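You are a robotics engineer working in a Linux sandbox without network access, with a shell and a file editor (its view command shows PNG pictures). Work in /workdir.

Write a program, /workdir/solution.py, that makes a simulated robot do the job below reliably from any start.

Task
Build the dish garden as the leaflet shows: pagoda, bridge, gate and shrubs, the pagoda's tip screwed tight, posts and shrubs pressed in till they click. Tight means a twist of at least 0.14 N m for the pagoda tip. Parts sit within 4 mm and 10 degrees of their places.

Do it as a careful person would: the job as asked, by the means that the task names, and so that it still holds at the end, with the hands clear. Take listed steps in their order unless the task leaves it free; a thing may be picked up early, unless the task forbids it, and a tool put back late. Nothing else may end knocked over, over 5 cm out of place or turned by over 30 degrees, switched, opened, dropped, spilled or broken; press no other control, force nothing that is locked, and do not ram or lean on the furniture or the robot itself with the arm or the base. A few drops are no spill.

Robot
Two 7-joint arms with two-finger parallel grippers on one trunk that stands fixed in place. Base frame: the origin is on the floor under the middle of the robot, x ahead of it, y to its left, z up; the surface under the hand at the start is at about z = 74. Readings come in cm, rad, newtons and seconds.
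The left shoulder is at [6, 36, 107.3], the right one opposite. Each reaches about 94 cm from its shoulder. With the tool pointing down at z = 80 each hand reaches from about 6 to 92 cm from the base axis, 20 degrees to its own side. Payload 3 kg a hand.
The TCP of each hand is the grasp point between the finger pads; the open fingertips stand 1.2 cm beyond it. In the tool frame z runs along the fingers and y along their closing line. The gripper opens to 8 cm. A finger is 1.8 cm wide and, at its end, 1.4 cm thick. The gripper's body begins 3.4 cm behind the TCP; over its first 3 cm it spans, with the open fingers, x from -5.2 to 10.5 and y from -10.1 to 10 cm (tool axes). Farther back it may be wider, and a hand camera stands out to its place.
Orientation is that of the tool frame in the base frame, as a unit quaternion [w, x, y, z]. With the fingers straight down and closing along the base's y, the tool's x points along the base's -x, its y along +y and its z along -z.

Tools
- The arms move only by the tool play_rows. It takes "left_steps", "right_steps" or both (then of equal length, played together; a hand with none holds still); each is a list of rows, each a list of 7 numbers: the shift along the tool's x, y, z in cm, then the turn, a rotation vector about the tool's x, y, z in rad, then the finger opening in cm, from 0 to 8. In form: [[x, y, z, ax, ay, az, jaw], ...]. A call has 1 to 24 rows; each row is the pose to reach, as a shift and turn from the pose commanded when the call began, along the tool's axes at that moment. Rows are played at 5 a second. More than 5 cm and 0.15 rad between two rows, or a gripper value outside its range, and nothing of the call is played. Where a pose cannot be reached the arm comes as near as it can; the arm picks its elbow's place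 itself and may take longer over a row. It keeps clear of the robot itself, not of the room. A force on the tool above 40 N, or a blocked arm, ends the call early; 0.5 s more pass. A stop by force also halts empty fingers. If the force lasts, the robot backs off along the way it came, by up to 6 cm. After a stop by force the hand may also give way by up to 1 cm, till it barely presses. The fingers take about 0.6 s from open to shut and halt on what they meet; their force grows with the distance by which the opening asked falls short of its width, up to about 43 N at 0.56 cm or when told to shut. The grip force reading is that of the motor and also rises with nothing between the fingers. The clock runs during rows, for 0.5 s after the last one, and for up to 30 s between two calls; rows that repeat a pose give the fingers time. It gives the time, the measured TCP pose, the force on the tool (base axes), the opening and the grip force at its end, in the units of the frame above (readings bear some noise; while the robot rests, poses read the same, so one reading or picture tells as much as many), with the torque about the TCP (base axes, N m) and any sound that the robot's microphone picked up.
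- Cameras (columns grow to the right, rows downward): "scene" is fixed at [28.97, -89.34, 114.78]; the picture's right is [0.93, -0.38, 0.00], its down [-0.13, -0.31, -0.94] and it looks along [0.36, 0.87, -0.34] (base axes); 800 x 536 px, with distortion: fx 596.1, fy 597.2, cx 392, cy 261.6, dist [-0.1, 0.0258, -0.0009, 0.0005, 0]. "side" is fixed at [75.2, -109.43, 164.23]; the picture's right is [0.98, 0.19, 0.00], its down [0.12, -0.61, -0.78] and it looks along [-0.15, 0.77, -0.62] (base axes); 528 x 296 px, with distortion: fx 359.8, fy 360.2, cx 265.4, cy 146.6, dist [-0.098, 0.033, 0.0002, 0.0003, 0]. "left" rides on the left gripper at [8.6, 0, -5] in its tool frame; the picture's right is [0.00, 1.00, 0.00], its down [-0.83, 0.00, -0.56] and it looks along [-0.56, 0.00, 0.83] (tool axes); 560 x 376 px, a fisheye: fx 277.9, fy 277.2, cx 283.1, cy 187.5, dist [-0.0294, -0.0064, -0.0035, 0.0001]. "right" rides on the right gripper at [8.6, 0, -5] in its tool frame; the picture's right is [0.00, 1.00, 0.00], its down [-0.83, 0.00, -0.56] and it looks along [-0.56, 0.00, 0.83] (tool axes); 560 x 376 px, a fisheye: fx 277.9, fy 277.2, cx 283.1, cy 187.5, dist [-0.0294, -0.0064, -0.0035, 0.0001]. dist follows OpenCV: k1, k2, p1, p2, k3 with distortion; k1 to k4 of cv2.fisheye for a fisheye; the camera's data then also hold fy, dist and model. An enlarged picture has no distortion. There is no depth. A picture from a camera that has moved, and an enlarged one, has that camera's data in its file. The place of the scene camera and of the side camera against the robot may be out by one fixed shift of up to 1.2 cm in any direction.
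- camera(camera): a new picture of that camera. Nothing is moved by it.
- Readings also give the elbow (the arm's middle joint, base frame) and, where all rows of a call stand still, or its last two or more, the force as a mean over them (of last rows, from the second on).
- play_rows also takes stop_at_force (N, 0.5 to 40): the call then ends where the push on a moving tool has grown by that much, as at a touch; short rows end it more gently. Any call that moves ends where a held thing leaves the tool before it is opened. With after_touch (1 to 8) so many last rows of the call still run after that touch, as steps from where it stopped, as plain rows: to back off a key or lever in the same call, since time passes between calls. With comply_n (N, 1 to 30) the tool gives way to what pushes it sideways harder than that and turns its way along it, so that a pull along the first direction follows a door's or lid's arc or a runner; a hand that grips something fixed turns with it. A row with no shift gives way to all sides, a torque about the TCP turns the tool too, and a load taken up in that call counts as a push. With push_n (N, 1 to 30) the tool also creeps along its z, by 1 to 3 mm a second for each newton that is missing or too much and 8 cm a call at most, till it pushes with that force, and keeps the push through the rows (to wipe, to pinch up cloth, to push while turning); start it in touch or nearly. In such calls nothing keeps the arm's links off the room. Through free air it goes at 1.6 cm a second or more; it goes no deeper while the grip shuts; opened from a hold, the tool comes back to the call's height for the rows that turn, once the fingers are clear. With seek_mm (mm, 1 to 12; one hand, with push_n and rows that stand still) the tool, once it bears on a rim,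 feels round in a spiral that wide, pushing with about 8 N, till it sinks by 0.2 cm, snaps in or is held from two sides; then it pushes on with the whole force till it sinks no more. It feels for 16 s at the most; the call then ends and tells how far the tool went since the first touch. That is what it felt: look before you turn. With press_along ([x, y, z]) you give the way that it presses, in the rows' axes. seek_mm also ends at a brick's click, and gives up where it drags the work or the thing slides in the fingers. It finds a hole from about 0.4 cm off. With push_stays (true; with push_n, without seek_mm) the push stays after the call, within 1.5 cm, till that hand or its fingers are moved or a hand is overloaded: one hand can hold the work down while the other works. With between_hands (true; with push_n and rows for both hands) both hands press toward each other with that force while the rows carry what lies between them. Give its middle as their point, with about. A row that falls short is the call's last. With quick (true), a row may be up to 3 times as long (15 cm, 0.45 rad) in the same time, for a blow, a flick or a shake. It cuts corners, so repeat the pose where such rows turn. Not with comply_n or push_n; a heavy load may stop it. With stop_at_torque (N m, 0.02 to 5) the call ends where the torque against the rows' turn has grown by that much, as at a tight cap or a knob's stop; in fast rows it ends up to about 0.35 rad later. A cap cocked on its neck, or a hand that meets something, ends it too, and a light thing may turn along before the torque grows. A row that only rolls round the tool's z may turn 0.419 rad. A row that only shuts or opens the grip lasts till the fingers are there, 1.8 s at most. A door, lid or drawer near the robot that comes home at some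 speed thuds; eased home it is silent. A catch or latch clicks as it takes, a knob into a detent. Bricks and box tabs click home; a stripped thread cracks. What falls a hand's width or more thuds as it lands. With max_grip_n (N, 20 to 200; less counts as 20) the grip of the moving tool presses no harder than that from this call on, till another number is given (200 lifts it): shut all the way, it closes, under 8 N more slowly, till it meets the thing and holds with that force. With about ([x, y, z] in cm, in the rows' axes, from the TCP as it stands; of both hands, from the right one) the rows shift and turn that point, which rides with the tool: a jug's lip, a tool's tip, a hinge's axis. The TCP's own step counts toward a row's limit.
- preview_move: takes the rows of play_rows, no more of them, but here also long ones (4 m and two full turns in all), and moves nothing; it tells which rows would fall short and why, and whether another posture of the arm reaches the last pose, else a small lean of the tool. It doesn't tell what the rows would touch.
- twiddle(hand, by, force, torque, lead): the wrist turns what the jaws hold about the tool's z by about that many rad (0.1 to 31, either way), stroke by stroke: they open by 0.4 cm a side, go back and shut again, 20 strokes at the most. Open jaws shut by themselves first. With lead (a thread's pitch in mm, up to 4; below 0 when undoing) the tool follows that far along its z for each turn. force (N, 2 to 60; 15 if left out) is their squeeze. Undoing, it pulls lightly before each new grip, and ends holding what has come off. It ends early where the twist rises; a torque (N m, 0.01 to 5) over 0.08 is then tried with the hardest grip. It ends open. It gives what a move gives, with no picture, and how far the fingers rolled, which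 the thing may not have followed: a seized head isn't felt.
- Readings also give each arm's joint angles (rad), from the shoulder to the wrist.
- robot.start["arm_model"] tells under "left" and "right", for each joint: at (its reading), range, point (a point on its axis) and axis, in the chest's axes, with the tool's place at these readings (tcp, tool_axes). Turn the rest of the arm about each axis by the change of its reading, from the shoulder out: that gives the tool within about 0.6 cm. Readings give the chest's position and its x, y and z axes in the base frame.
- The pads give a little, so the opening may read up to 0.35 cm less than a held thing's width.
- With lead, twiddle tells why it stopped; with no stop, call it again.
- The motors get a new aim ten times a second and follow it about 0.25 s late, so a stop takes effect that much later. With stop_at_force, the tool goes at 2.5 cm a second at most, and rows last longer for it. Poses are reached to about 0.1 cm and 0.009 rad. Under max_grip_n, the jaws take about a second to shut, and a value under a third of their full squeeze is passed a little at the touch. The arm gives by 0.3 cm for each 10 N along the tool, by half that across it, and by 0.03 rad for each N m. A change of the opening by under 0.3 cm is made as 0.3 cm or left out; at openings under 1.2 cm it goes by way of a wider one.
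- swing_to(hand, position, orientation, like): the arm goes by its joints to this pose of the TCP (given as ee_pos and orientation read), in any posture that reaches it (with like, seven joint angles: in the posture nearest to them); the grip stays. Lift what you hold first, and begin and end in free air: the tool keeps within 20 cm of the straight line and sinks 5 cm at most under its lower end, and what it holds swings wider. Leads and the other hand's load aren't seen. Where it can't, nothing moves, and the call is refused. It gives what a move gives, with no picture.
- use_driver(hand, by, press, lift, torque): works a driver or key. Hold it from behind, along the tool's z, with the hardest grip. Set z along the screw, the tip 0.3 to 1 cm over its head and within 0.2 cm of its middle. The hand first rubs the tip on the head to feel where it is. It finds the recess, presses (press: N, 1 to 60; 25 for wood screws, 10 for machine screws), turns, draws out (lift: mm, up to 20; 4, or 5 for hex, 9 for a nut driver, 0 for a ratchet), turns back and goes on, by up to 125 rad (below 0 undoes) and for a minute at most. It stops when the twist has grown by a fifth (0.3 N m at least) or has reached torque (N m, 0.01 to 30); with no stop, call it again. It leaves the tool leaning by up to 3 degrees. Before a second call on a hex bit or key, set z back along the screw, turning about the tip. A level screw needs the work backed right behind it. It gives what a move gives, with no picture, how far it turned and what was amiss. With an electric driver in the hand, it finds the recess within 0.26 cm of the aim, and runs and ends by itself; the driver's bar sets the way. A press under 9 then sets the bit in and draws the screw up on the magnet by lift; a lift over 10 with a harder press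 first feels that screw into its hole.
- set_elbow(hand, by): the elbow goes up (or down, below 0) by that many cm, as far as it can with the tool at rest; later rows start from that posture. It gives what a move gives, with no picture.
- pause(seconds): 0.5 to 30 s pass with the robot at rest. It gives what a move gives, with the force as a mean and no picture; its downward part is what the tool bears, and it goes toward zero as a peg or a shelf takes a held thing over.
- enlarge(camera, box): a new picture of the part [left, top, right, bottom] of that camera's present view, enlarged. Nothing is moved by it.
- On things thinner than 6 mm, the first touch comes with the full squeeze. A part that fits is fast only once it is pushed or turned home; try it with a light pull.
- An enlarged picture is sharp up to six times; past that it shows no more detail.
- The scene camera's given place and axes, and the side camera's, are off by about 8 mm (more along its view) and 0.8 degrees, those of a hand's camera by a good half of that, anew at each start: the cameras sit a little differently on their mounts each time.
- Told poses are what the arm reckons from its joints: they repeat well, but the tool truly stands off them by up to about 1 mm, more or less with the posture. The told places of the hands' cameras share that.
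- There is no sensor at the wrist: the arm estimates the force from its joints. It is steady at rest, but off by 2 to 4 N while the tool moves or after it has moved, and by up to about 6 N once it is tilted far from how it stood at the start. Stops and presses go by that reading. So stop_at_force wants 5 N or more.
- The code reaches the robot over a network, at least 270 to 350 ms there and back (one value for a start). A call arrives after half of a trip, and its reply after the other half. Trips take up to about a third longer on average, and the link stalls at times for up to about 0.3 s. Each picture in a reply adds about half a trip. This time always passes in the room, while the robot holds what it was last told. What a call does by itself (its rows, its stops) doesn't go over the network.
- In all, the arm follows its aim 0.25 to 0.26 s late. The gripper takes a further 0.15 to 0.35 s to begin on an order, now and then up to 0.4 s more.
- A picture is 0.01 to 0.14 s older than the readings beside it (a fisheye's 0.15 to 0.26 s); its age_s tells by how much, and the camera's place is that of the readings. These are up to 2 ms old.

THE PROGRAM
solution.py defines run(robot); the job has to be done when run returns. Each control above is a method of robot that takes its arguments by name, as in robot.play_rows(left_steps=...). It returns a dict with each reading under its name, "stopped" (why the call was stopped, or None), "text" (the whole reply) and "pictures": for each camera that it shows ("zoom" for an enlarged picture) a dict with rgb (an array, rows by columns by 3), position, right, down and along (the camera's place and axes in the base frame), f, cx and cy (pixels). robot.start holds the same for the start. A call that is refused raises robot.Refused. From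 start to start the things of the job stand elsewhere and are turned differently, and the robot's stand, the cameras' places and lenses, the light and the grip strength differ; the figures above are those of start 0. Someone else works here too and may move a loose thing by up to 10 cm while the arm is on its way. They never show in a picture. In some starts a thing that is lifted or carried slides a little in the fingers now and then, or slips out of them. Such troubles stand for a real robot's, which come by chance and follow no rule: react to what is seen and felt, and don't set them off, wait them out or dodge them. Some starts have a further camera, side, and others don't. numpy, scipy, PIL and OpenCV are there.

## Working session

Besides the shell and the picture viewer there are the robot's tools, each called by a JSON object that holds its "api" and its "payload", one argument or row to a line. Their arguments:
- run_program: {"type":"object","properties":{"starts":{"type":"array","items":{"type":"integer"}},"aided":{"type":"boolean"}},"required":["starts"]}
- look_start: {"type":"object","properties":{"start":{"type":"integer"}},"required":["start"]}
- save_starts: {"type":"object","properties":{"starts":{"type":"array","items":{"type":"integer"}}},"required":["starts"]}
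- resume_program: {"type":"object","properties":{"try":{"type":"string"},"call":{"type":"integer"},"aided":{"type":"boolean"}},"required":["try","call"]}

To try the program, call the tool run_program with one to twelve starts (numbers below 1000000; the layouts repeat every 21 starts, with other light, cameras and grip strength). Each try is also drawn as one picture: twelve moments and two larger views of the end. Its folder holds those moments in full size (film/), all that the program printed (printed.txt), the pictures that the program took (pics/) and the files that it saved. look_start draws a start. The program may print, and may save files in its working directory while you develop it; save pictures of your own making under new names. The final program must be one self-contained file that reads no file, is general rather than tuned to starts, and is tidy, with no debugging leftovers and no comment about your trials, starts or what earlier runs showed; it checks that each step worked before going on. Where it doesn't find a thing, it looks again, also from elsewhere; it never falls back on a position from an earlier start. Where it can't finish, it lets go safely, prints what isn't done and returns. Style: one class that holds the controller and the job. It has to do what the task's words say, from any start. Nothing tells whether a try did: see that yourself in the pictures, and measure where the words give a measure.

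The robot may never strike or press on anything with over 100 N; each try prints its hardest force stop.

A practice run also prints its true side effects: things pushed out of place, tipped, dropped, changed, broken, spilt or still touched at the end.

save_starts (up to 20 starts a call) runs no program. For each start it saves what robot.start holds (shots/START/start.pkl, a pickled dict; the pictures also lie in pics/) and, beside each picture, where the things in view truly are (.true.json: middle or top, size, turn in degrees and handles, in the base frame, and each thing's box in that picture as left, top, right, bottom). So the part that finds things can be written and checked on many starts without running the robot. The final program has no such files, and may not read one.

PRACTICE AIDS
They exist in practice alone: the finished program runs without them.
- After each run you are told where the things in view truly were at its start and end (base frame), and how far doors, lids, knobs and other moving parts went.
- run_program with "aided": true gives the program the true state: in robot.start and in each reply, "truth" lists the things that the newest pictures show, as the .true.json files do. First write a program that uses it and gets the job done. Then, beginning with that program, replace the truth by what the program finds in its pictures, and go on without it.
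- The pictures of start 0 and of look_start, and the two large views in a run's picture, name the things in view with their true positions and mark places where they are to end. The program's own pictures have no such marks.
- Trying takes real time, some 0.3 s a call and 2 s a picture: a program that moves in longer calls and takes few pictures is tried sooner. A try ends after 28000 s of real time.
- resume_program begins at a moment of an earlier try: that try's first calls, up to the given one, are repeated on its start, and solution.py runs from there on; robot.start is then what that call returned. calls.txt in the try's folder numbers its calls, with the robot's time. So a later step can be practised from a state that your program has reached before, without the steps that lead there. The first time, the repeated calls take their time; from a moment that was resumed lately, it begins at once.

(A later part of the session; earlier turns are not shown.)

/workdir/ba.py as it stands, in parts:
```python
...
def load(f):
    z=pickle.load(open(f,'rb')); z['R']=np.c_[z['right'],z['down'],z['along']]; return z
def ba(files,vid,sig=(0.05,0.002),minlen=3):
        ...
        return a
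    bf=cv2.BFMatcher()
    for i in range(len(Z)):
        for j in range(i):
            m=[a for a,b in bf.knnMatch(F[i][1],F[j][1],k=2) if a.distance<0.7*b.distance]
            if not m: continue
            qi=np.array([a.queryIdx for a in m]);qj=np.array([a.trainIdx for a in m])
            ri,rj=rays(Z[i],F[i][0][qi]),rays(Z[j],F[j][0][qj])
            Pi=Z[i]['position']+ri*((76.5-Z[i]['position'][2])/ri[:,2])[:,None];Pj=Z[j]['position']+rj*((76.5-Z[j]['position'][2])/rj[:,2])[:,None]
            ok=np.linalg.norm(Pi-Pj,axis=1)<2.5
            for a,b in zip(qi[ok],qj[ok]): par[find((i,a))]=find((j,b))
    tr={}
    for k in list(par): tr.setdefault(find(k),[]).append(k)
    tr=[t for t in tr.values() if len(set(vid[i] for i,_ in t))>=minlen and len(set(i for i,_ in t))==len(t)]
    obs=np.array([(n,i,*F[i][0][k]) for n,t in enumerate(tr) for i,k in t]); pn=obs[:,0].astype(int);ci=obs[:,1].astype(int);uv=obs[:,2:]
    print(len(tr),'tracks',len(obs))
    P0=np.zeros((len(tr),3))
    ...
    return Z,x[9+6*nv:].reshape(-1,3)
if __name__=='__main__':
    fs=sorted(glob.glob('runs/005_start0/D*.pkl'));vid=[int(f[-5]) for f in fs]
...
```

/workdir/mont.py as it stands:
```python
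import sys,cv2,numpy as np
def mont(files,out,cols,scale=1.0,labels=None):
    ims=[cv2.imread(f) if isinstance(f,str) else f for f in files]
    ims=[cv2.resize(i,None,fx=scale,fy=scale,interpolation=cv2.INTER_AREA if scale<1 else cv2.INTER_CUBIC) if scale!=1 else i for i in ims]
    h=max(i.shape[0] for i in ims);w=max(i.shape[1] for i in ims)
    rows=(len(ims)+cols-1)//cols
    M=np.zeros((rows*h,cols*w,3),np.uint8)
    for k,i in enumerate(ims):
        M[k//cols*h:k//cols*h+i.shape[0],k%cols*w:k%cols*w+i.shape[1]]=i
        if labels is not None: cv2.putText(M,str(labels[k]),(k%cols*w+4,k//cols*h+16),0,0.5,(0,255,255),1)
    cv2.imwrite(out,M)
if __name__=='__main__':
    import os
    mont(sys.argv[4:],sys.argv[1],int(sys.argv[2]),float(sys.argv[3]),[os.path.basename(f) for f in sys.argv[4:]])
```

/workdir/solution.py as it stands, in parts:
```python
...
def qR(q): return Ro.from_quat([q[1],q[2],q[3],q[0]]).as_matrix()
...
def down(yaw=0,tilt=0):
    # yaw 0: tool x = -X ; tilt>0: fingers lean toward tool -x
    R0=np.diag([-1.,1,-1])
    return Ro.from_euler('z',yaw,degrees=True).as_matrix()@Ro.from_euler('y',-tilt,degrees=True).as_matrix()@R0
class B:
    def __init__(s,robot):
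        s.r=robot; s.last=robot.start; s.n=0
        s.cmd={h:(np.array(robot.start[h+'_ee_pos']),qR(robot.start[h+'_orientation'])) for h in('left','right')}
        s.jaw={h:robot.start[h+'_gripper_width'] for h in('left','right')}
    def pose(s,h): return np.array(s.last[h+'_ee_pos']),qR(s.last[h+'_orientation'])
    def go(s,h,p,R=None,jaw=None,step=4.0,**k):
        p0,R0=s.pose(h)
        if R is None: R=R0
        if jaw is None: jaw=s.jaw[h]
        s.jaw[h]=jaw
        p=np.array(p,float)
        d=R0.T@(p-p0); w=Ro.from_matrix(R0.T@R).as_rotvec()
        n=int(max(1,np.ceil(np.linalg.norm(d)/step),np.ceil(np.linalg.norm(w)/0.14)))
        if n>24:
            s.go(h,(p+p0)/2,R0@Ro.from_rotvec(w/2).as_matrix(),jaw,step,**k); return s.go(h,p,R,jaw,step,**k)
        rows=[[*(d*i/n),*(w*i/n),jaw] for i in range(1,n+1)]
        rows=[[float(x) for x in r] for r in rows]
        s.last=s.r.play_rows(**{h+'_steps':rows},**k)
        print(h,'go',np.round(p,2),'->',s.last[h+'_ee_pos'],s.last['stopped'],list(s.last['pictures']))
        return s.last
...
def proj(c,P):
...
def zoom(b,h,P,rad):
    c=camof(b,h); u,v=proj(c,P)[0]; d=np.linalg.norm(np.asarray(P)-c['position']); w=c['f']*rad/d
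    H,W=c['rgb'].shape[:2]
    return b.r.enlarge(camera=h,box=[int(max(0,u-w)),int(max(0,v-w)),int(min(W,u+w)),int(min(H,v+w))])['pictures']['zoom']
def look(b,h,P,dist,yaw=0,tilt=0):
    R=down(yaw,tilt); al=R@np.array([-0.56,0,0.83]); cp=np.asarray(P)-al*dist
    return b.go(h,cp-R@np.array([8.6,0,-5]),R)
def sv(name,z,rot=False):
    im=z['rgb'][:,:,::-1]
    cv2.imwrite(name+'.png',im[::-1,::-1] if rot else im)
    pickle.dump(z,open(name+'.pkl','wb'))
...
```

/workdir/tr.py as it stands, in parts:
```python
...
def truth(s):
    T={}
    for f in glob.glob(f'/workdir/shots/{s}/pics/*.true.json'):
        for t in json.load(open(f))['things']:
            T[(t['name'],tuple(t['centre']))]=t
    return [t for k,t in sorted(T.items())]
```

```bash
cd /workdir; python3 - <<'E'
s=open('lib0.py').read()
s=s.replace("""        p0,R0=s.pose(h)
        if R is None: R=R0""","""        p0,R0=s.cmd[h]
        if R is None: R=R0""")
s=s.replace("if n>24:","if n>22:")
s=s.replace("""        rows=[[float(x) for x in r] for r in rows]""","""        rows=[[float(x) for x in r] for r in rows]; rows+=[rows[-1]]*2""")
s=s.replace("""        print(h,'go',np.round(p,2),'->',s.last[h+'_ee_pos'],s.last['stopped'],list(s.last['pictures']))""",
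"""        pm,Rm=s.pose(h); s.cmd[h]=(p,R) if not s.last['stopped'] else (pm,Rm)
        print(h,'go',np.round(p,1),'err',(pm-p).round(2),np.degrees(Ro.from_matrix(R.T@Rm).as_rotvec()).round(1),s.last['stopped'],[l for l in s.last['text'].split('\\n') if not l.startswith(('left_','right_','chest','t:')) and 'allow' not in l])""")
open('lib0.py','w').write(s)
E
cat lib0.py > solution.py; cat >> solution.py <<'E'
def run(robot):
    b=B(robot)
    def zm(name,h,P,rad):
        z=zoom(b,h,P,rad); z['pose']=b.pose(h if h!='scene' else 'right'); z['q']=b.last[h+'_joint angles']; sv(name,z)
    def prev(h,p,R):
        p0,R0=b.cmd[h]; r=robot.preview_move(**{h+'_steps':[[*map(float,R0.T@(p-p0)),*map(float,Ro.from_matrix(R0.T@R).as_rotvec()),8]]}); print(p,r['text'],[k for k in r])
    for x,t in [(85,0),(87,0),(91,20),(93,30),(94.5,45),(96,45)]:
        prev('left',np.array([x,40,76.]),down(0,t))
    b.go('left',[70,47,95],down(0,45))
    for x,z in [(88,90),(93,86),(95,84),(97,84),(90,86)]:
        b.go('left',[x,47,z],down(0,45)); print(b.last['left_joint angles'],b.last['left_force'])
    b.go('left',[55,45,108],down(0))
    D=np.array([68.6,-2.3,77])
    for i,(yaw,tilt,dist,off) in enumerate([(0,-10,36,(0,0)),(0,-25,28,(0,7)),(0,-25,29,(-3,-7)),(50,0,33,(-3,0)),(50,-25,44,(0,0)),(90,-10,28,(0,6)),(-45,-15,30,(0,-5)),(0,10,44,(0,0)),(-80,-15,32,(0,3))]):
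        P=D+[*off,0]
        look(b,'right',P,dist,yaw,tilt); zm(f'D_{i}','right',D,17)
        zm(f'Da_{i}','right',D+[0,7,0],9); zm(f'Db_{i}','right',D+[2,-8,3],9)
E
```

```text
(no output)
```

{"api": "run_program", "payload": {
  "starts": [0]
}}

```text
start 0: the program ran to its end; ended at 54 s after 49 calls; force stops 0; side effects: none; picture: runs/006_start0/film.png
truly, at the start (base frame, cm): garden dish middle [68.6, -2.3, 82.4], turned -91.0 degrees; pagoda plinth middle [64.4, -32.6, 75.7], turned 146.0 degrees; large roof middle [90.1, -35.1, 75.0], turned 176.0 degrees; large storey middle [75.7, -33.7, 74.9], turned -83.0 degrees; medium roof middle [45.0, -28.3, 74.9], turned -12.0 degrees; small storey middle [40.7, -6.8, 74.8], turned -167.0 degrees; small roof middle [69.0, -45.3, 74.8], turned -165.0 degrees; bridge railing middle [67.4, 39.1, 78.0], turned -97.0 degrees; bridge railing middle [66.0, 28.2, 78.0], turned -97.0 degrees; bridge deck middle [47.7, -20.8, 75.2], turned 177.0 degrees; gate lintel middle [49.7, -0.1, 74.7], turned 164.0 degrees; pagoda tip middle [72.2, -23.3, 75.1], turned 1.0 degrees; gate post middle [60.3, 38.5, 79.2], turned 83.0 degrees; gate post middle [59.5, 32.5, 79.2], turned 83.0 degrees; green shrub middle [90.1, 25.0, 75.9], turned 106.0 degrees; red shrub middle [56.6, 41.1, 76.3], turned -148.0 degrees
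truly, at the end (base frame, cm): garden dish middle [68.6, -2.3, 82.4], turned -91.0 degrees; pagoda plinth middle [64.4, -32.6, 75.7], turned 146.0 degrees; large roof middle [90.1, -35.1, 75.0], turned 176.0 degrees; large storey middle [75.7, -33.7, 74.9], turned -83.0 degrees; medium roof middle [45.0, -28.3, 74.9], turned -12.0 degrees; small storey middle [40.7, -6.8, 74.8], turned -167.0 degrees; small roof middle [69.0, -45.3, 74.8], turned -165.0 degrees; bridge railing middle [67.4, 39.1, 78.0], turned -97.0 degrees; bridge railing middle [66.0, 28.2, 78.0], turned -97.0 degrees; bridge deck middle [47.7, -20.8, 75.2], turned 177.0 degrees; gate lintel middle [49.7, -0.1, 74.7], turned 164.0 degrees; pagoda tip middle [72.2, -23.3, 75.1], turned 1.0 degrees; gate post middle [60.3, 38.5, 79.2], turned 83.0 degrees; gate post middle [59.5, 32.5, 79.2], turned 83.0 degrees; green shrub middle [90.1, 25.0, 75.9], turned 106.0 degrees; red shrub middle [56.6, 41.1, 76.3], turned -148.0 degrees
s stretched; short by 1.6 cm and 0.0 rad; no clear posture reaches the last pose from here; it does with the tool turned by [0.0, -0.524, 0.0] rad about the base axes) ['stopped', 'text', 'left hand would fall short', 'pictures']
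[91. 40. 76.] every row is in reach ['stopped', 'text', 'every row is in reach', 'pictures']
[93. 40. 76.] every row is in reach ['stopped', 'text', 'every row is in reach', 'pictures']
[94.5 40.  76. ] every row is in reach ['stopped', 'text', 'every row is in reach', 'pictures']
[96. 40. 76.] left hand would fall short: row 1 (row 1: the arm is stretched; short by 1.2 cm and 0.017 rad; no clear posture reaches the last pose from here) ['stopped', 'text', 'left hand would fall short', 'pictures']
left go [70. 47. 95.] err [ 0.05 -0.01  0.07] [0.  0.2 0. ] None []
left go [88. 47. 90.] err [ 0.06 -0.07  0.  ] [ 0.2 -0.   0.2] None []
[-0.234, 0.892, 0.171, 1.489, 0.321, -0.01, -0.506] [-1.6, 0.6, -2.5]
left go [93. 47. 86.] err [ 0.1  -0.06  0.07] [ 0.  -0.   0.1] None []
[-0.159, 1.147, 0.089, 1.11, 0.291, 0.113, -0.435] [-0.6, 0.9, -2.4]
left go [95. 47. 84.] err [ 0.06 -0.05  0.01] [ 0.  -0.   0.1] None []
[-0.134, 1.306, 0.051, 0.862, 0.271, 0.201, -0.387] [-1.2, 1.3, -2.7]
left go [97. 47. 84.] err [-0.49 -0.08  0.01] [ 0.  -0.   0.1] None ['left hand out of reach, approached as far as the arm can: row 1 (row 1: the arm is stretched; short by 0.5 cm and 0.0 rad)']
[-0.12, 1.494, 0.007, 0.513, 0.232, 0.361, -0.309] [-0.2, 1.6, -3.4]
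left go [90. 47. 86.] err [-0.47 -0.06  0.06] [ 0. -0.  0.] None []
[-0.12, 1.019, 0.07, 1.319, 0.672, 0.028, -0.773] [-1.8, 1.9, -2.0]
left go [ 55.  45. 108.] err [-0.48  0.01  0.01] [0. 0. 0.] None []
right go [ 61.5  -2.3 103.5] err [-0.01 -0.04 -0.08] [-0.1 -0.2  0.1] None []
right go [69.9  4.7 96.5] err [-2.34 -1.93  1.87] [ 0.2 -4.1  0. ] None ['right hand out of reach, approached as far as the arm can: row 3 (row 3: the arm is stretched; short by 0.3 cm and 0.0 rad)']
right go [66.7 -9.3 97.5] err [-2.48 -2.02  1.61] [ 0.2 -4.2  0. ] None []
right go [59.2 -9.9 99.4] err [-2.55 -1.96  1.1 ] [ 3.2 -2.8  0.2] None []
right go [ 67.8  -3.2 112.3] err [-3.48 -1.95  1.71] [ 2.9 -2.6  1.6] None []
right go [68.6 -0.1 96.2] err [-2.35 -1.95  1.82] [4.1 0.1 0.8] None []
right go [66.6 -5.3 98.3] err [-2.44 -1.98  1.68] [-2.8 -2.9 -0.4] None []
right go [ 47.3  -2.3 105.3] err [-2.94 -1.98  0.21] [ 0.  -4.1  0. ] None []
right go [ 68.    4.1 100.2] err [-2.57 -1.96  1.77] [-4.2 -0.6 -1. ] None []
```

```bash
cd /workdir; cat > ba2.py <<'E'
from ba import *
fs=sorted(glob.glob('runs/006_start0/D*.pkl'));vid=[int(f[-5]) for f in fs]
Z,P=ba(fs,vid)
h=np.histogram(P[:,2],bins=np.arange(73.5,78,0.05));print([(round(b,2),a) for a,b in zip(*h) if a>8])
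pickle.dump(dict(zip(fs,Z)),open('dishviews.pkl','wb'))
E
python3 ba2.py; python3 mont.py v/a.png 5 0.65 runs/006_start0/D_*.png runs/006_start0/Da_1.png
```

```text
1883 tracks 8896
med px 0.2387074755938075 handeye [ 0.099  0.055 -0.643] [ 0.052  0.129 -0.121] dc,df [-0.3853 -0.2084 -0.0004]
[[ 0.041 -0.034  0.061  0.046  0.112 -0.005]
 [ 0.007  0.024 -0.027 -0.046 -0.007  0.013]
 [-0.017  0.017 -0.009 -0.016 -0.052  0.017]
 [ 0.003 -0.031  0.003  0.043 -0.027  0.002]
 [-0.021  0.023  0.005 -0.008 -0.038  0.017]
 [ 0.003 -0.02   0.028  0.021  0.014  0.004]
 [-0.014 -0.015 -0.016  0.058 -0.003 -0.019]
 [ 0.012  0.027 -0.013  0.003  0.005  0.004]
 [-0.015  0.009 -0.032 -0.006  0.006 -0.007]]
[(np.float64(75.25), np.int64(10)), (np.float64(75.3), np.int64(10)), (np.float64(75.95), np.int64(10)), (np.float64(76.85), np.int64(12)), (np.float64(77.05), np.int64(12)), (np.float64(77.1), np.int64(12)), (np.float64(77.15), np.int64(25)), (np.float64(77.2), np.int64(48)), (np.float64(77.25), np.int64(236)), (np.float64(77.3), np.int64(450)), (np.float64(77.35), np.int64(227)), (np.float64(77.4), np.int64(109)), (np.float64(77.45), np.int64(32)), (np.float64(77.5), np.int64(18)), (np.float64(77.55), np.int64(19)), (np.float64(77.6), np.int64(13)), (np.float64(77.65), np.int64(16)), (np.float64(77.7), np.int64(14)), (np.float64(77.75), np.int64(9)), (np.float64(77.9), np.int64(11))]
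```

```bash
cd /workdir; cat > ortho.py <<'E'
from ba import *
def ortho(z,O,ex,ey,xr,yr,s):
    xs=np.arange(xr[0],xr[1],1/s);ys=np.arange(yr[1],yr[0],-1/s);X,Y=np.meshgrid(xs,ys)
    P=O+X[...,None]*ex+Y[...,None]*ey
    uv=proj(z,P.reshape(-1,3)).reshape(*X.shape,2).astype(np.float32)
    return cv2.remap(np.ascontiguousarray(z['rgb'][:,:,::-1]),uv[...,0],uv[...,1],cv2.INTER_CUBIC)
def grid(im,xr,yr,s,st=1):
    for x in np.arange(np.ceil(xr[0]),xr[1],st):
        u=int(round((x-xr[0])*s)); cv2.putText(im,'%g'%x,(u-6,12),0,0.4,(0,255,255),1)
        for y in np.arange(np.ceil(yr[0]),yr[1],st):
            v=int(round((yr[1]-y)*s)); cv2.drawMarker(im,(u,v),(255,0,255),0,5,1)
            cv2.putText(im,'%g'%y,(0,v+4),0,0.4,(0,255,255),1)
    return im
if __name__=='__main__':
    V=pickle.load(open('dishviews.pkl','rb'))
    a=np.radians(-91);ex=np.array([np.cos(a),np.sin(a),0]);ey=np.array([-np.sin(a),np.cos(a),0])
    ims=np.array([ortho(z,np.array([68.6,-2.3,77.3]),ex,ey,(-16,16),(-11,11),50) for k,z in V.items()]).astype(float)
    ims[ims.sum(-1)==0]=np.nan
    cv2.imwrite('v/a.png',grid(np.nanmedian(ims,0).astype(np.uint8),(-16,16),(-11,11),50))
E
python3 ortho.py
```

```text
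bash:  1476 Killed                     python3 ortho.py
```

View /workdir/v/a.png

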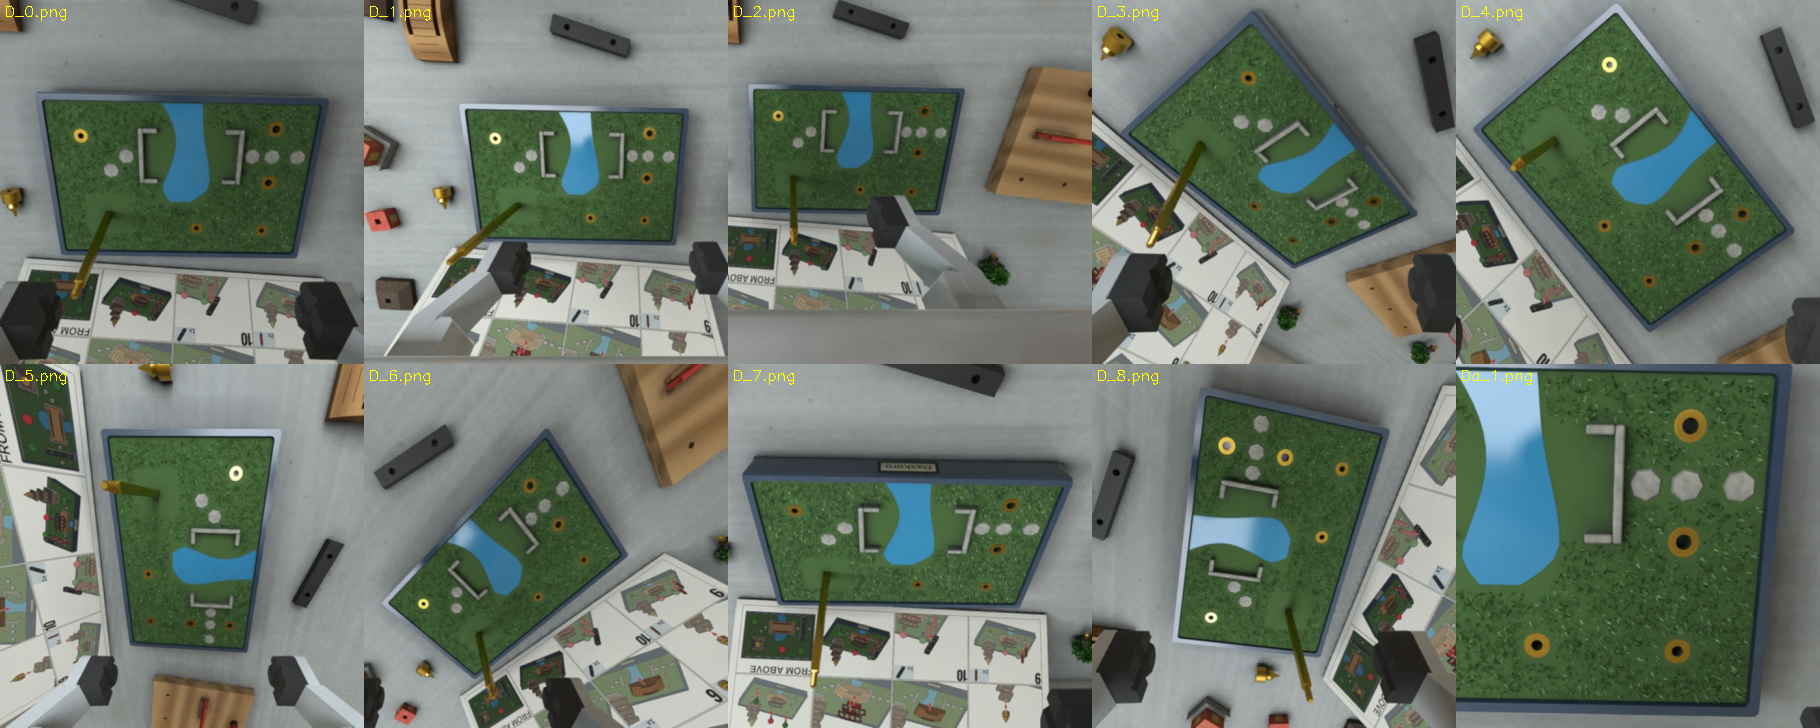

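```bash
cd /workdir; python3 - <<'E'
from ortho import *
V=pickle.load(open('dishviews.pkl','rb'))
a=np.radians(-91);ex=np.array([np.cos(a),np.sin(a),0]);ey=np.array([-np.sin(a),np.cos(a),0])
ims=np.array([ortho(z,np.array([68.6,-2.3,77.3]),ex,ey,(-16,16),(-11,11),50) for k,z in V.items() if '/D_' in k])
cv2.imwrite('v/a.png',grid(np.sort(ims,0)[4].copy(),(-16,16),(-11,11),50))
E
```

```text
(no output)
```

View /workdir/v/a.png

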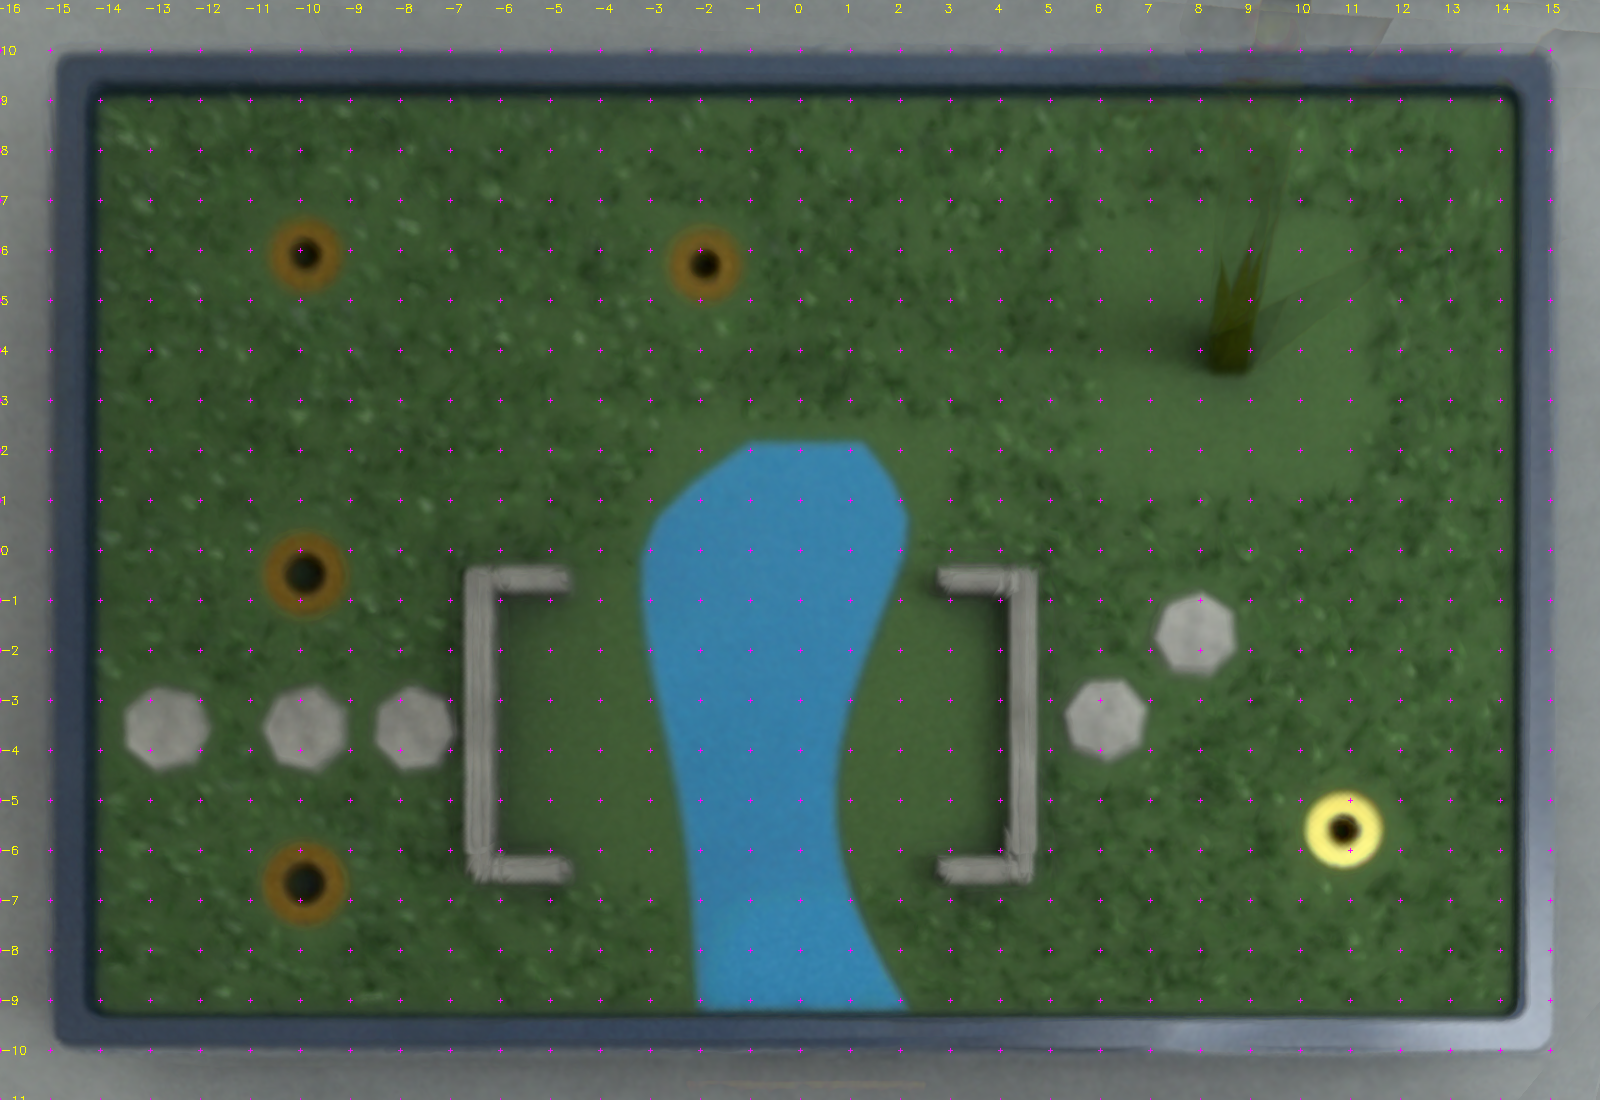

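```bash
cd /workdir
python3 - <<'E'
s=open('lib0.py').read()
s=s.replace("(p,R) if not s.last['stopped'] else (pm,Rm)","(p,R) if not s.last['stopped'] and np.linalg.norm(pm-p)<0.2 else (pm,Rm)")
s=s.replace("        print(h,'go'","        if np.linalg.norm(pm-p)>0.15 or s.last['stopped']: print(h,'go'")
open('lib0.py','w').write(s)
import pickle
from lib0 import *
for i in range(0,12):
    d=pickle.load(open(f'shots/{i}/start.pkl','rb'))
    for h in ('left',):
        c=d['pictures'][h];R=qR(d[h+'_orientation']);print(i,(R.T@(c['position']-d[h+'_ee_pos'])).round(2),(R.T@c['along']).round(3),(R.T@c['right']).round(3),c['f'],c['cx'],c['cy'],c['rgb'].shape,c['model'])
from ba import load
sift=cv2.SIFT_create(3000,contrastThreshold=0.01,enable_precise_upscale=True)
for k in (0,3,5,7):
    A,B_=load(f'runs/006_start0/D_{k}.pkl'),load(f'runs/006_start0/Da_{k}.pkl')
    ka,da=sift.detectAndCompute(A['rgb'],None);kb,db=sift.detectAndCompute(B_['rgb'],None)
    m=[a for a,b in cv2.BFMatcher().knnMatch(da,db,k=2) if a.distance<0.6*b.distance]
    pa=np.array([ka[a.queryIdx].pt for a in m]);pb=np.array([kb[a.trainIdx].pt for a in m])
    e=(pa-[A['cx'],A['cy']])/A['f']-(pb-[B_['cx'],B_['cy']])/B_['f']
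    print(len(m),A['f'],B_['f'],-np.median(e,0)/(1/A['f']-1/B_['f']),A['position']-B_['position'])
E
cat lib0.py > solution.py; cat >> solution.py <<'E'
def run(robot):
    b=B(robot)
    T={t['name']:t for t in robot.start['truth']}
    def zm(name,h,P,rad):
        z=zoom(b,h,P,rad); z['pose']=b.pose(h); z['jaw']=b.last[h+'_gripper_width']; z['hand']=h; sv(name,z)
    def fingers(h):
        for jaw in (8,4):
            b.go(h,*b.cmd[h],jaw=jaw); b.go(h,*b.cmd[h]); p,R=b.pose(h)
            zm(f'F{h}_{jaw}',h,p,6 if jaw==8 else 4)
            for s in (-1,1): zm(f'F{h}_{jaw}_{s}',h,p+R@[0,s*(jaw/2+0.5),-0.3],2)
        b.go(h,*b.cmd[h],jaw=8)
    def orbit(h,name,P,rad,views,dist=17):
        for i,(yaw,tilt) in enumerate(views):
            look(b,h,P,dist,yaw,tilt); zm(f'{name}_{i}',h,P,rad)
    fingers('right');fingers('left')
    b.go('left',[55,45,108])
    V=[(0,0),(70,20),(-70,20),(30,-25)]
    for n in ['pagoda plinth','large storey','small roof','medium roof','bridge deck','small storey','gate lintel']:
        orbit('right',n.replace(' ','_'),T[n]['centre'],max(T[n]['size'])*0.8,V,19 if n=='bridge deck' else 17)
        b.go('right',b.cmd['right'][0]+[0,0,6],down(0))
    b.go('right',[55,-32,100],down(0))
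    orbit('right','pagoda_tip',T['pagoda tip']['centre'],2.6,[(0,0),(0,25),(70,20),(90,-10)],17)
    b.go('right',[70,-40,90],down(0))
    orbit('right','large_roof',T['large roof']['centre'],4.6,[(0,10),(30,25),(-10,25)],17)
    b.go('right',[55,-45,105],down(0))
    orbit('left','post',[59.9,35.5,80],7,[(0,10),(50,20),(-60,20)],24)
    orbit('left','railing',[66,28.2,78.5],5,[(0,0),(-60,0),(-170,20),(-140,10)],19)
    b.go('left',[60,40,100],down(0))
    orbit('left','red_shrub',[56.6,41.1,76.3],4.2,[(0,0),(-60,10),(-90,20)],21)
    b.go('left',[70,35,100],down(0))
    orbit('left','green_shrub',[90.1,25,75.9],4.2,[(-15,15),(-35,20),(0,25)],17)
    b.go('left',[55,25,105],down(0))
    orbit('left','rack',[66,34,76],15,[(0,0),(-70,0)],33)
    D=np.array([68.6,-2.3,77])
    for i,(yaw,tilt,dist) in enumerate([(0,0,36),(-60,0,30),(-100,0,34),(30,-5,40)]):
        look(b,'left',D,dist,yaw,tilt); zm(f'DL_{i}','left',D,17)
E
```

```text
0 [ 8.65 -0.08 -4.96] [-0.562 -0.002  0.827] [-0.001  1.     0.001] 277.9 283.1 187.5 (376, 560, 3) fisheye
1 [ 8.67  0.08 -4.96] [-0.562  0.     0.827] [ 0.  1. -0.] 277.9 283.1 187.5 (376, 560, 3) fisheye
2 [ 8.53  0.14 -4.78] [-0.561  0.     0.828] [-0.     1.    -0.001] 277.9 283.1 187.5 (376, 560, 3) fisheye
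3 [ 8.5   0.05 -4.94] [-0.562 -0.001  0.828] [0.001 1.    0.001] 277.9 283.1 187.5 (376, 560, 3) fisheye
4 [ 8.68 -0.02 -4.92] [-0.562  0.002  0.827] [0.003 1.    0.   ] 277.9 283.1 187.5 (376, 560, 3) fisheye
5 [ 8.63 -0.12 -4.93] [-0.561  0.001  0.828] [ 0.001  1.    -0.   ] 277.9 283.1 187.5 (376, 560, 3) fisheye
6 [ 8.71  0.04 -4.99] [-0.563  0.002  0.826] [ 0.001  1.    -0.001] 277.9 283.1 187.5 (376, 560, 3) fisheye
7 [ 8.58  0.12 -4.98] [-0.562 -0.002  0.828] [-0.001  1.     0.002] 277.9 283.1 187.5 (376, 560, 3) fisheye
8 [ 8.55 -0.04 -4.97] [-0.562 -0.     0.827] [0.001 1.    0.001] 277.9 283.1 187.5 (376, 560, 3) fisheye
9 [ 8.49 -0.02 -4.96] [-0.562  0.001  0.827] [0.002 1.    0.   ] 277.9 283.1 187.5 (376, 560, 3) fisheye
10 [ 8.6  -0.09 -4.96] [-0.563 -0.002  0.826] [-0.001  1.     0.002] 277.9 283.1 187.5 (376, 560, 3) fisheye
11 [ 8.51 -0.02 -4.98] [-0.561 -0.001  0.828] [0.001 1.    0.002] 277.9 283.1 187.5 (376, 560, 3) fisheye
83 490.3 1034.1 [ 0.59425629 -0.2337595 ] [0.   0.01 0.  ]
93 495.9 1153.5 [0.81694286 0.22176039] [-0.01  0.    0.  ]
31 315.6 895.1 [0.22689853 0.26587842] [0. 0. 0.]
120 670.1 1349.0 [0.07555803 0.35170874] [-0.01  0.    0.  ]
```

{"api": "run_program", "payload": {
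  "starts": [0],
  "aided": true
}}

```text
start 0: the program ran to its end; ended at 222 s after 144 calls; force stops 0; side effects: none; picture: runs/007_start0/film.png
truly, at the start (base frame, cm): garden dish middle [68.6, -2.3, 82.4], turned -91.0 degrees; pagoda plinth middle [64.4, -32.6, 75.7], turned 146.0 degrees; large roof middle [90.1, -35.1, 75.0], turned 176.0 degrees; large storey middle [75.7, -33.7, 74.9], turned -83.0 degrees; medium roof middle [45.0, -28.3, 74.9], turned -12.0 degrees; small storey middle [40.7, -6.8, 74.8], turned -167.0 degrees; small roof middle [69.0, -45.3, 74.8], turned -165.0 degrees; bridge railing middle [67.4, 39.1, 78.0], turned -97.0 degrees; bridge railing middle [66.0, 28.2, 78.0], turned -97.0 degrees; bridge deck middle [47.7, -20.8, 75.2], turned 177.0 degrees; gate lintel middle [49.7, -0.1, 74.7], turned 164.0 degrees; pagoda tip middle [72.2, -23.3, 75.1], turned 1.0 degrees; gate post middle [60.3, 38.5, 79.2], turned 83.0 degrees; gate post middle [59.5, 32.5, 79.2], turned 83.0 degrees; green shrub middle [90.1, 25.0, 75.9], turned 106.0 degrees; red shrub middle [56.6, 41.1, 76.3], turned -148.0 degrees
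truly, at the end (base frame, cm): garden dish middle [68.6, -2.3, 82.4], turned -91.0 degrees; pagoda plinth middle [64.4, -32.6, 75.7], turned 146.0 degrees; large roof middle [90.1, -35.1, 75.0], turned 176.0 degrees; large storey middle [75.7, -33.7, 74.9], turned -83.0 degrees; medium roof middle [45.0, -28.3, 74.9], turned -12.0 degrees; small storey middle [40.7, -6.8, 74.8], turned -167.0 degrees; small roof middle [69.0, -45.3, 74.8], turned -165.0 degrees; bridge railing middle [67.4, 39.1, 78.0], turned -97.0 degrees; bridge railing middle [66.0, 28.2, 78.0], turned -97.0 degrees; bridge deck middle [47.7, -20.8, 75.2], turned 177.0 degrees; gate lintel middle [49.7, -0.1, 74.7], turned 164.0 degrees; pagoda tip middle [72.2, -23.3, 75.1], turned 1.0 degrees; gate post middle [60.3, 38.5, 79.2], turned 83.0 degrees; gate post middle [59.5, 32.5, 79.2], turned 83.0 degrees; green shrub middle [90.1, 25.0, 75.9], turned 106.0 degrees; red shrub middle [56.6, 41.1, 76.3], turned -148.0 degrees
 [ -2.4 -43.8  38. ] None ['right hand out of reach, approached as far as the arm can: row 1 (row 1: joint 5, 6 at its end (1 is at the shoulder); short by 0.5 cm and 0.122 rad)']
right go [48.2  0.2 88.9] err [-0.1  -0.14 -5.84] [  0.3 -19.6   6.7] None ['right hand out of reach, approached as far as the arm can: row 1 (row 1: joint 5, 6 at its end (1 is at the shoulder); short by 1.8 cm and 0.105 rad)']
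right go [ 55. -32. 100.] err [ -5.56  25.56 -13.71] [ -0.6 -16.1   5.3] None ['right hand out of reach, approached as far as the arm can: row 3 (row 3: joint 5, 6 at its end (1 is at the shoulder); short by 3.7 cm and 0.052 rad)']
right go [ 71.3 -23.3  84.2] err [-20.34  15.51   1.78] [ -0.8 -15.5   4.8] None ['right hand out of reach, approached as far as the arm can: row 1 (row 1: joint 5, 6 at its end (1 is at the shoulder); short by 2.0 cm and 0.035 rad)']
right go [ 70.8 -27.   83.3] err [-1.81  2.03 -0.16] [14.2 -2.5 33.9] None ['right hand out of reach, approached as far as the arm can: row 5 (row 5: joint 5, 6 at its end (1 is at the shoulder); short by 0.5 cm and 0.105 rad)']
right go [ 72.2 -22.6  84.2] err [-3.17 -2.4  -0.93] [  7.4 -29.5  56.8] None ['right hand out of reach, approached as far as the arm can: row 1 (row 1: joint 5, 6 at its end (1 is at the shoulder); short by 0.5 cm and 0.122 rad)']
right go [ 70. -40.  90.] err [-1.04 14.93 -6.69] [ -5.6 -22.5 -33.3] None ['right hand out of reach, approached as far as the arm can: row 1 (row 1: joint 5, 6 at its end (1 is at the shoulder); short by 2.6 cm and 0.122 rad)']
right go [ 87.6 -35.1  83.8] err [-18.55  10.01  -0.52] [ -8.3 -12.7 -32. ] None ['right hand out of reach, approached as far as the arm can: row 1 (row 1: joint 5, 6 at its end (1 is at the shoulder); short by 3.4 cm and 0.105 rad)']
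right go [ 86.  -37.4  82.9] err [-16.71  11.99   0.53] [-0.2  2.2 -3.3] None ['right hand out of reach, approached as far as the arm can: row 1 (row 1: joint 5, 6 at its end (1 is at the shoulder); short by 3.1 cm and 0.017 rad)']
right go [ 85.5 -34.3  82.9] err [-15.32   8.39   0.69] [-15.5   0.8 -37.6] None ['right hand out of reach, approached as far as the arm can: row 1 (row 1: joint 5, 6 at its end (1 is at the shoulder); short by 2.1 cm and 0.087 rad)']
right go [ 55. -45. 105.] err [ 14.44  18.39 -20.71] [ -4.5 -22.9 -29.5] None ['right hand out of reach, approached as far as the arm can: row 1 (row 1: joint 5, 6 at its end (1 is at the shoulder); short by 2.4 cm and 0.052 rad)']
```

```bash
cd /workdir; cut -c1-200 runs/007_start0/printed.txt | head -12; R=runs/007_start0; python3 mont.py v/a.png 6 0.58 $R/Fright_8*.png $R/Fright_4.png $R/bridge_deck_[01].png $R/post_[01].png $R/railing_[012].png $R/rack_0.png $R/red_shrub_[01].png $R/green_shrub_[01].png $R/pagoda_plinth_1.png $R/small_roof_1.png
```

```text
right go [ 78.3 -32.2  83.5] err [-0.22 -0.2   0.05] [-0.1 -0.3  0.3] None []
right go [ 78.1 -32.4  89.6] err [ 0.24  0.14 -0.09] [ 0.2  0.1 -0.3] None []
right go [ 43.6 -32.   83.1] err [0.02 0.12 0.14] [0.  0.2 0.3] None []
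right go [ 47.6 -26.8  83.5] err [-3.97  2.12 -0.38] [ -5.1 -31.9  98.4] None ['right hand out of reach, approached as far as the arm can: row 1 (row 1: joint 5, 6 at its end (1 is at the shoulder); s
right go [ 43.6 -24.7  89.2] err [-0.05  0.03 -2.33] [ 4.2 -6.1 24.3] None ['right hand out of reach, approached as far as the arm can: row 6 (row 6: joint 5, 6 at its end (1 is at the shoulder); shor
right go [ 45.7 -20.8  86. ] err [-1.63 -3.02  0.4 ] [ 2.8 -5.1 18.7] None ['right hand out of reach, approached as far as the arm can: row 2 (row 2: joint 5, 6 at its end (1 is at the shoulder); shor
right go [ 45.8 -15.5  84.6] err [-0.14 -1.73 -0.04] [ -8.1  -0.1 -20.7] None ['right hand out of reach, approached as far as the arm can: row 16 (row 16: joint 5, 6 at its end (1 is at the shoulder);
right go [ 50.  -19.4  85.8] err [-4.07  1.94 -1.32] [ -4.  -35.7  72.7] None ['right hand out of reach, approached as far as the arm can: row 2 (row 2: joint 5, 6 at its end (1 is at the shoulder); s
right go [ 46.  -17.5  90.5] err [-0.14 -0.08 -5.14] [  5.9 -13.8  34. ] None ['right hand out of reach, approached as far as the arm can: row 2 (row 2: joint 5, 6 at its end (1 is at the shoulder); s
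right go [39.8 -6.8 83.9] err [ 4.17 -7.62  0.87] [ 3.7 -9.7 23.6] None ['right hand out of reach, approached as far as the arm can: row 2 (row 2: joint 5, 6 at its end (1 is at the shoulder); short b
right go [39.3 -3.1 83. ] err [-0.04 -2.25 -0.08] [-14.   -0.1 -36.3] None ['right hand out of reach, approached as far as the arm can: row 14 (row 14: joint 5, 6 at its end (1 is at the shoulder); sh
right go [43.3 -5.3 83.4] err [-3.79 -0.09 -0.57] [ -3.1 -38.7  58.3] None ['right hand out of reach, approached as far as the arm can: row 1 (row 1: joint 5, 6 at its end (1 is at the shoulder); shor
```

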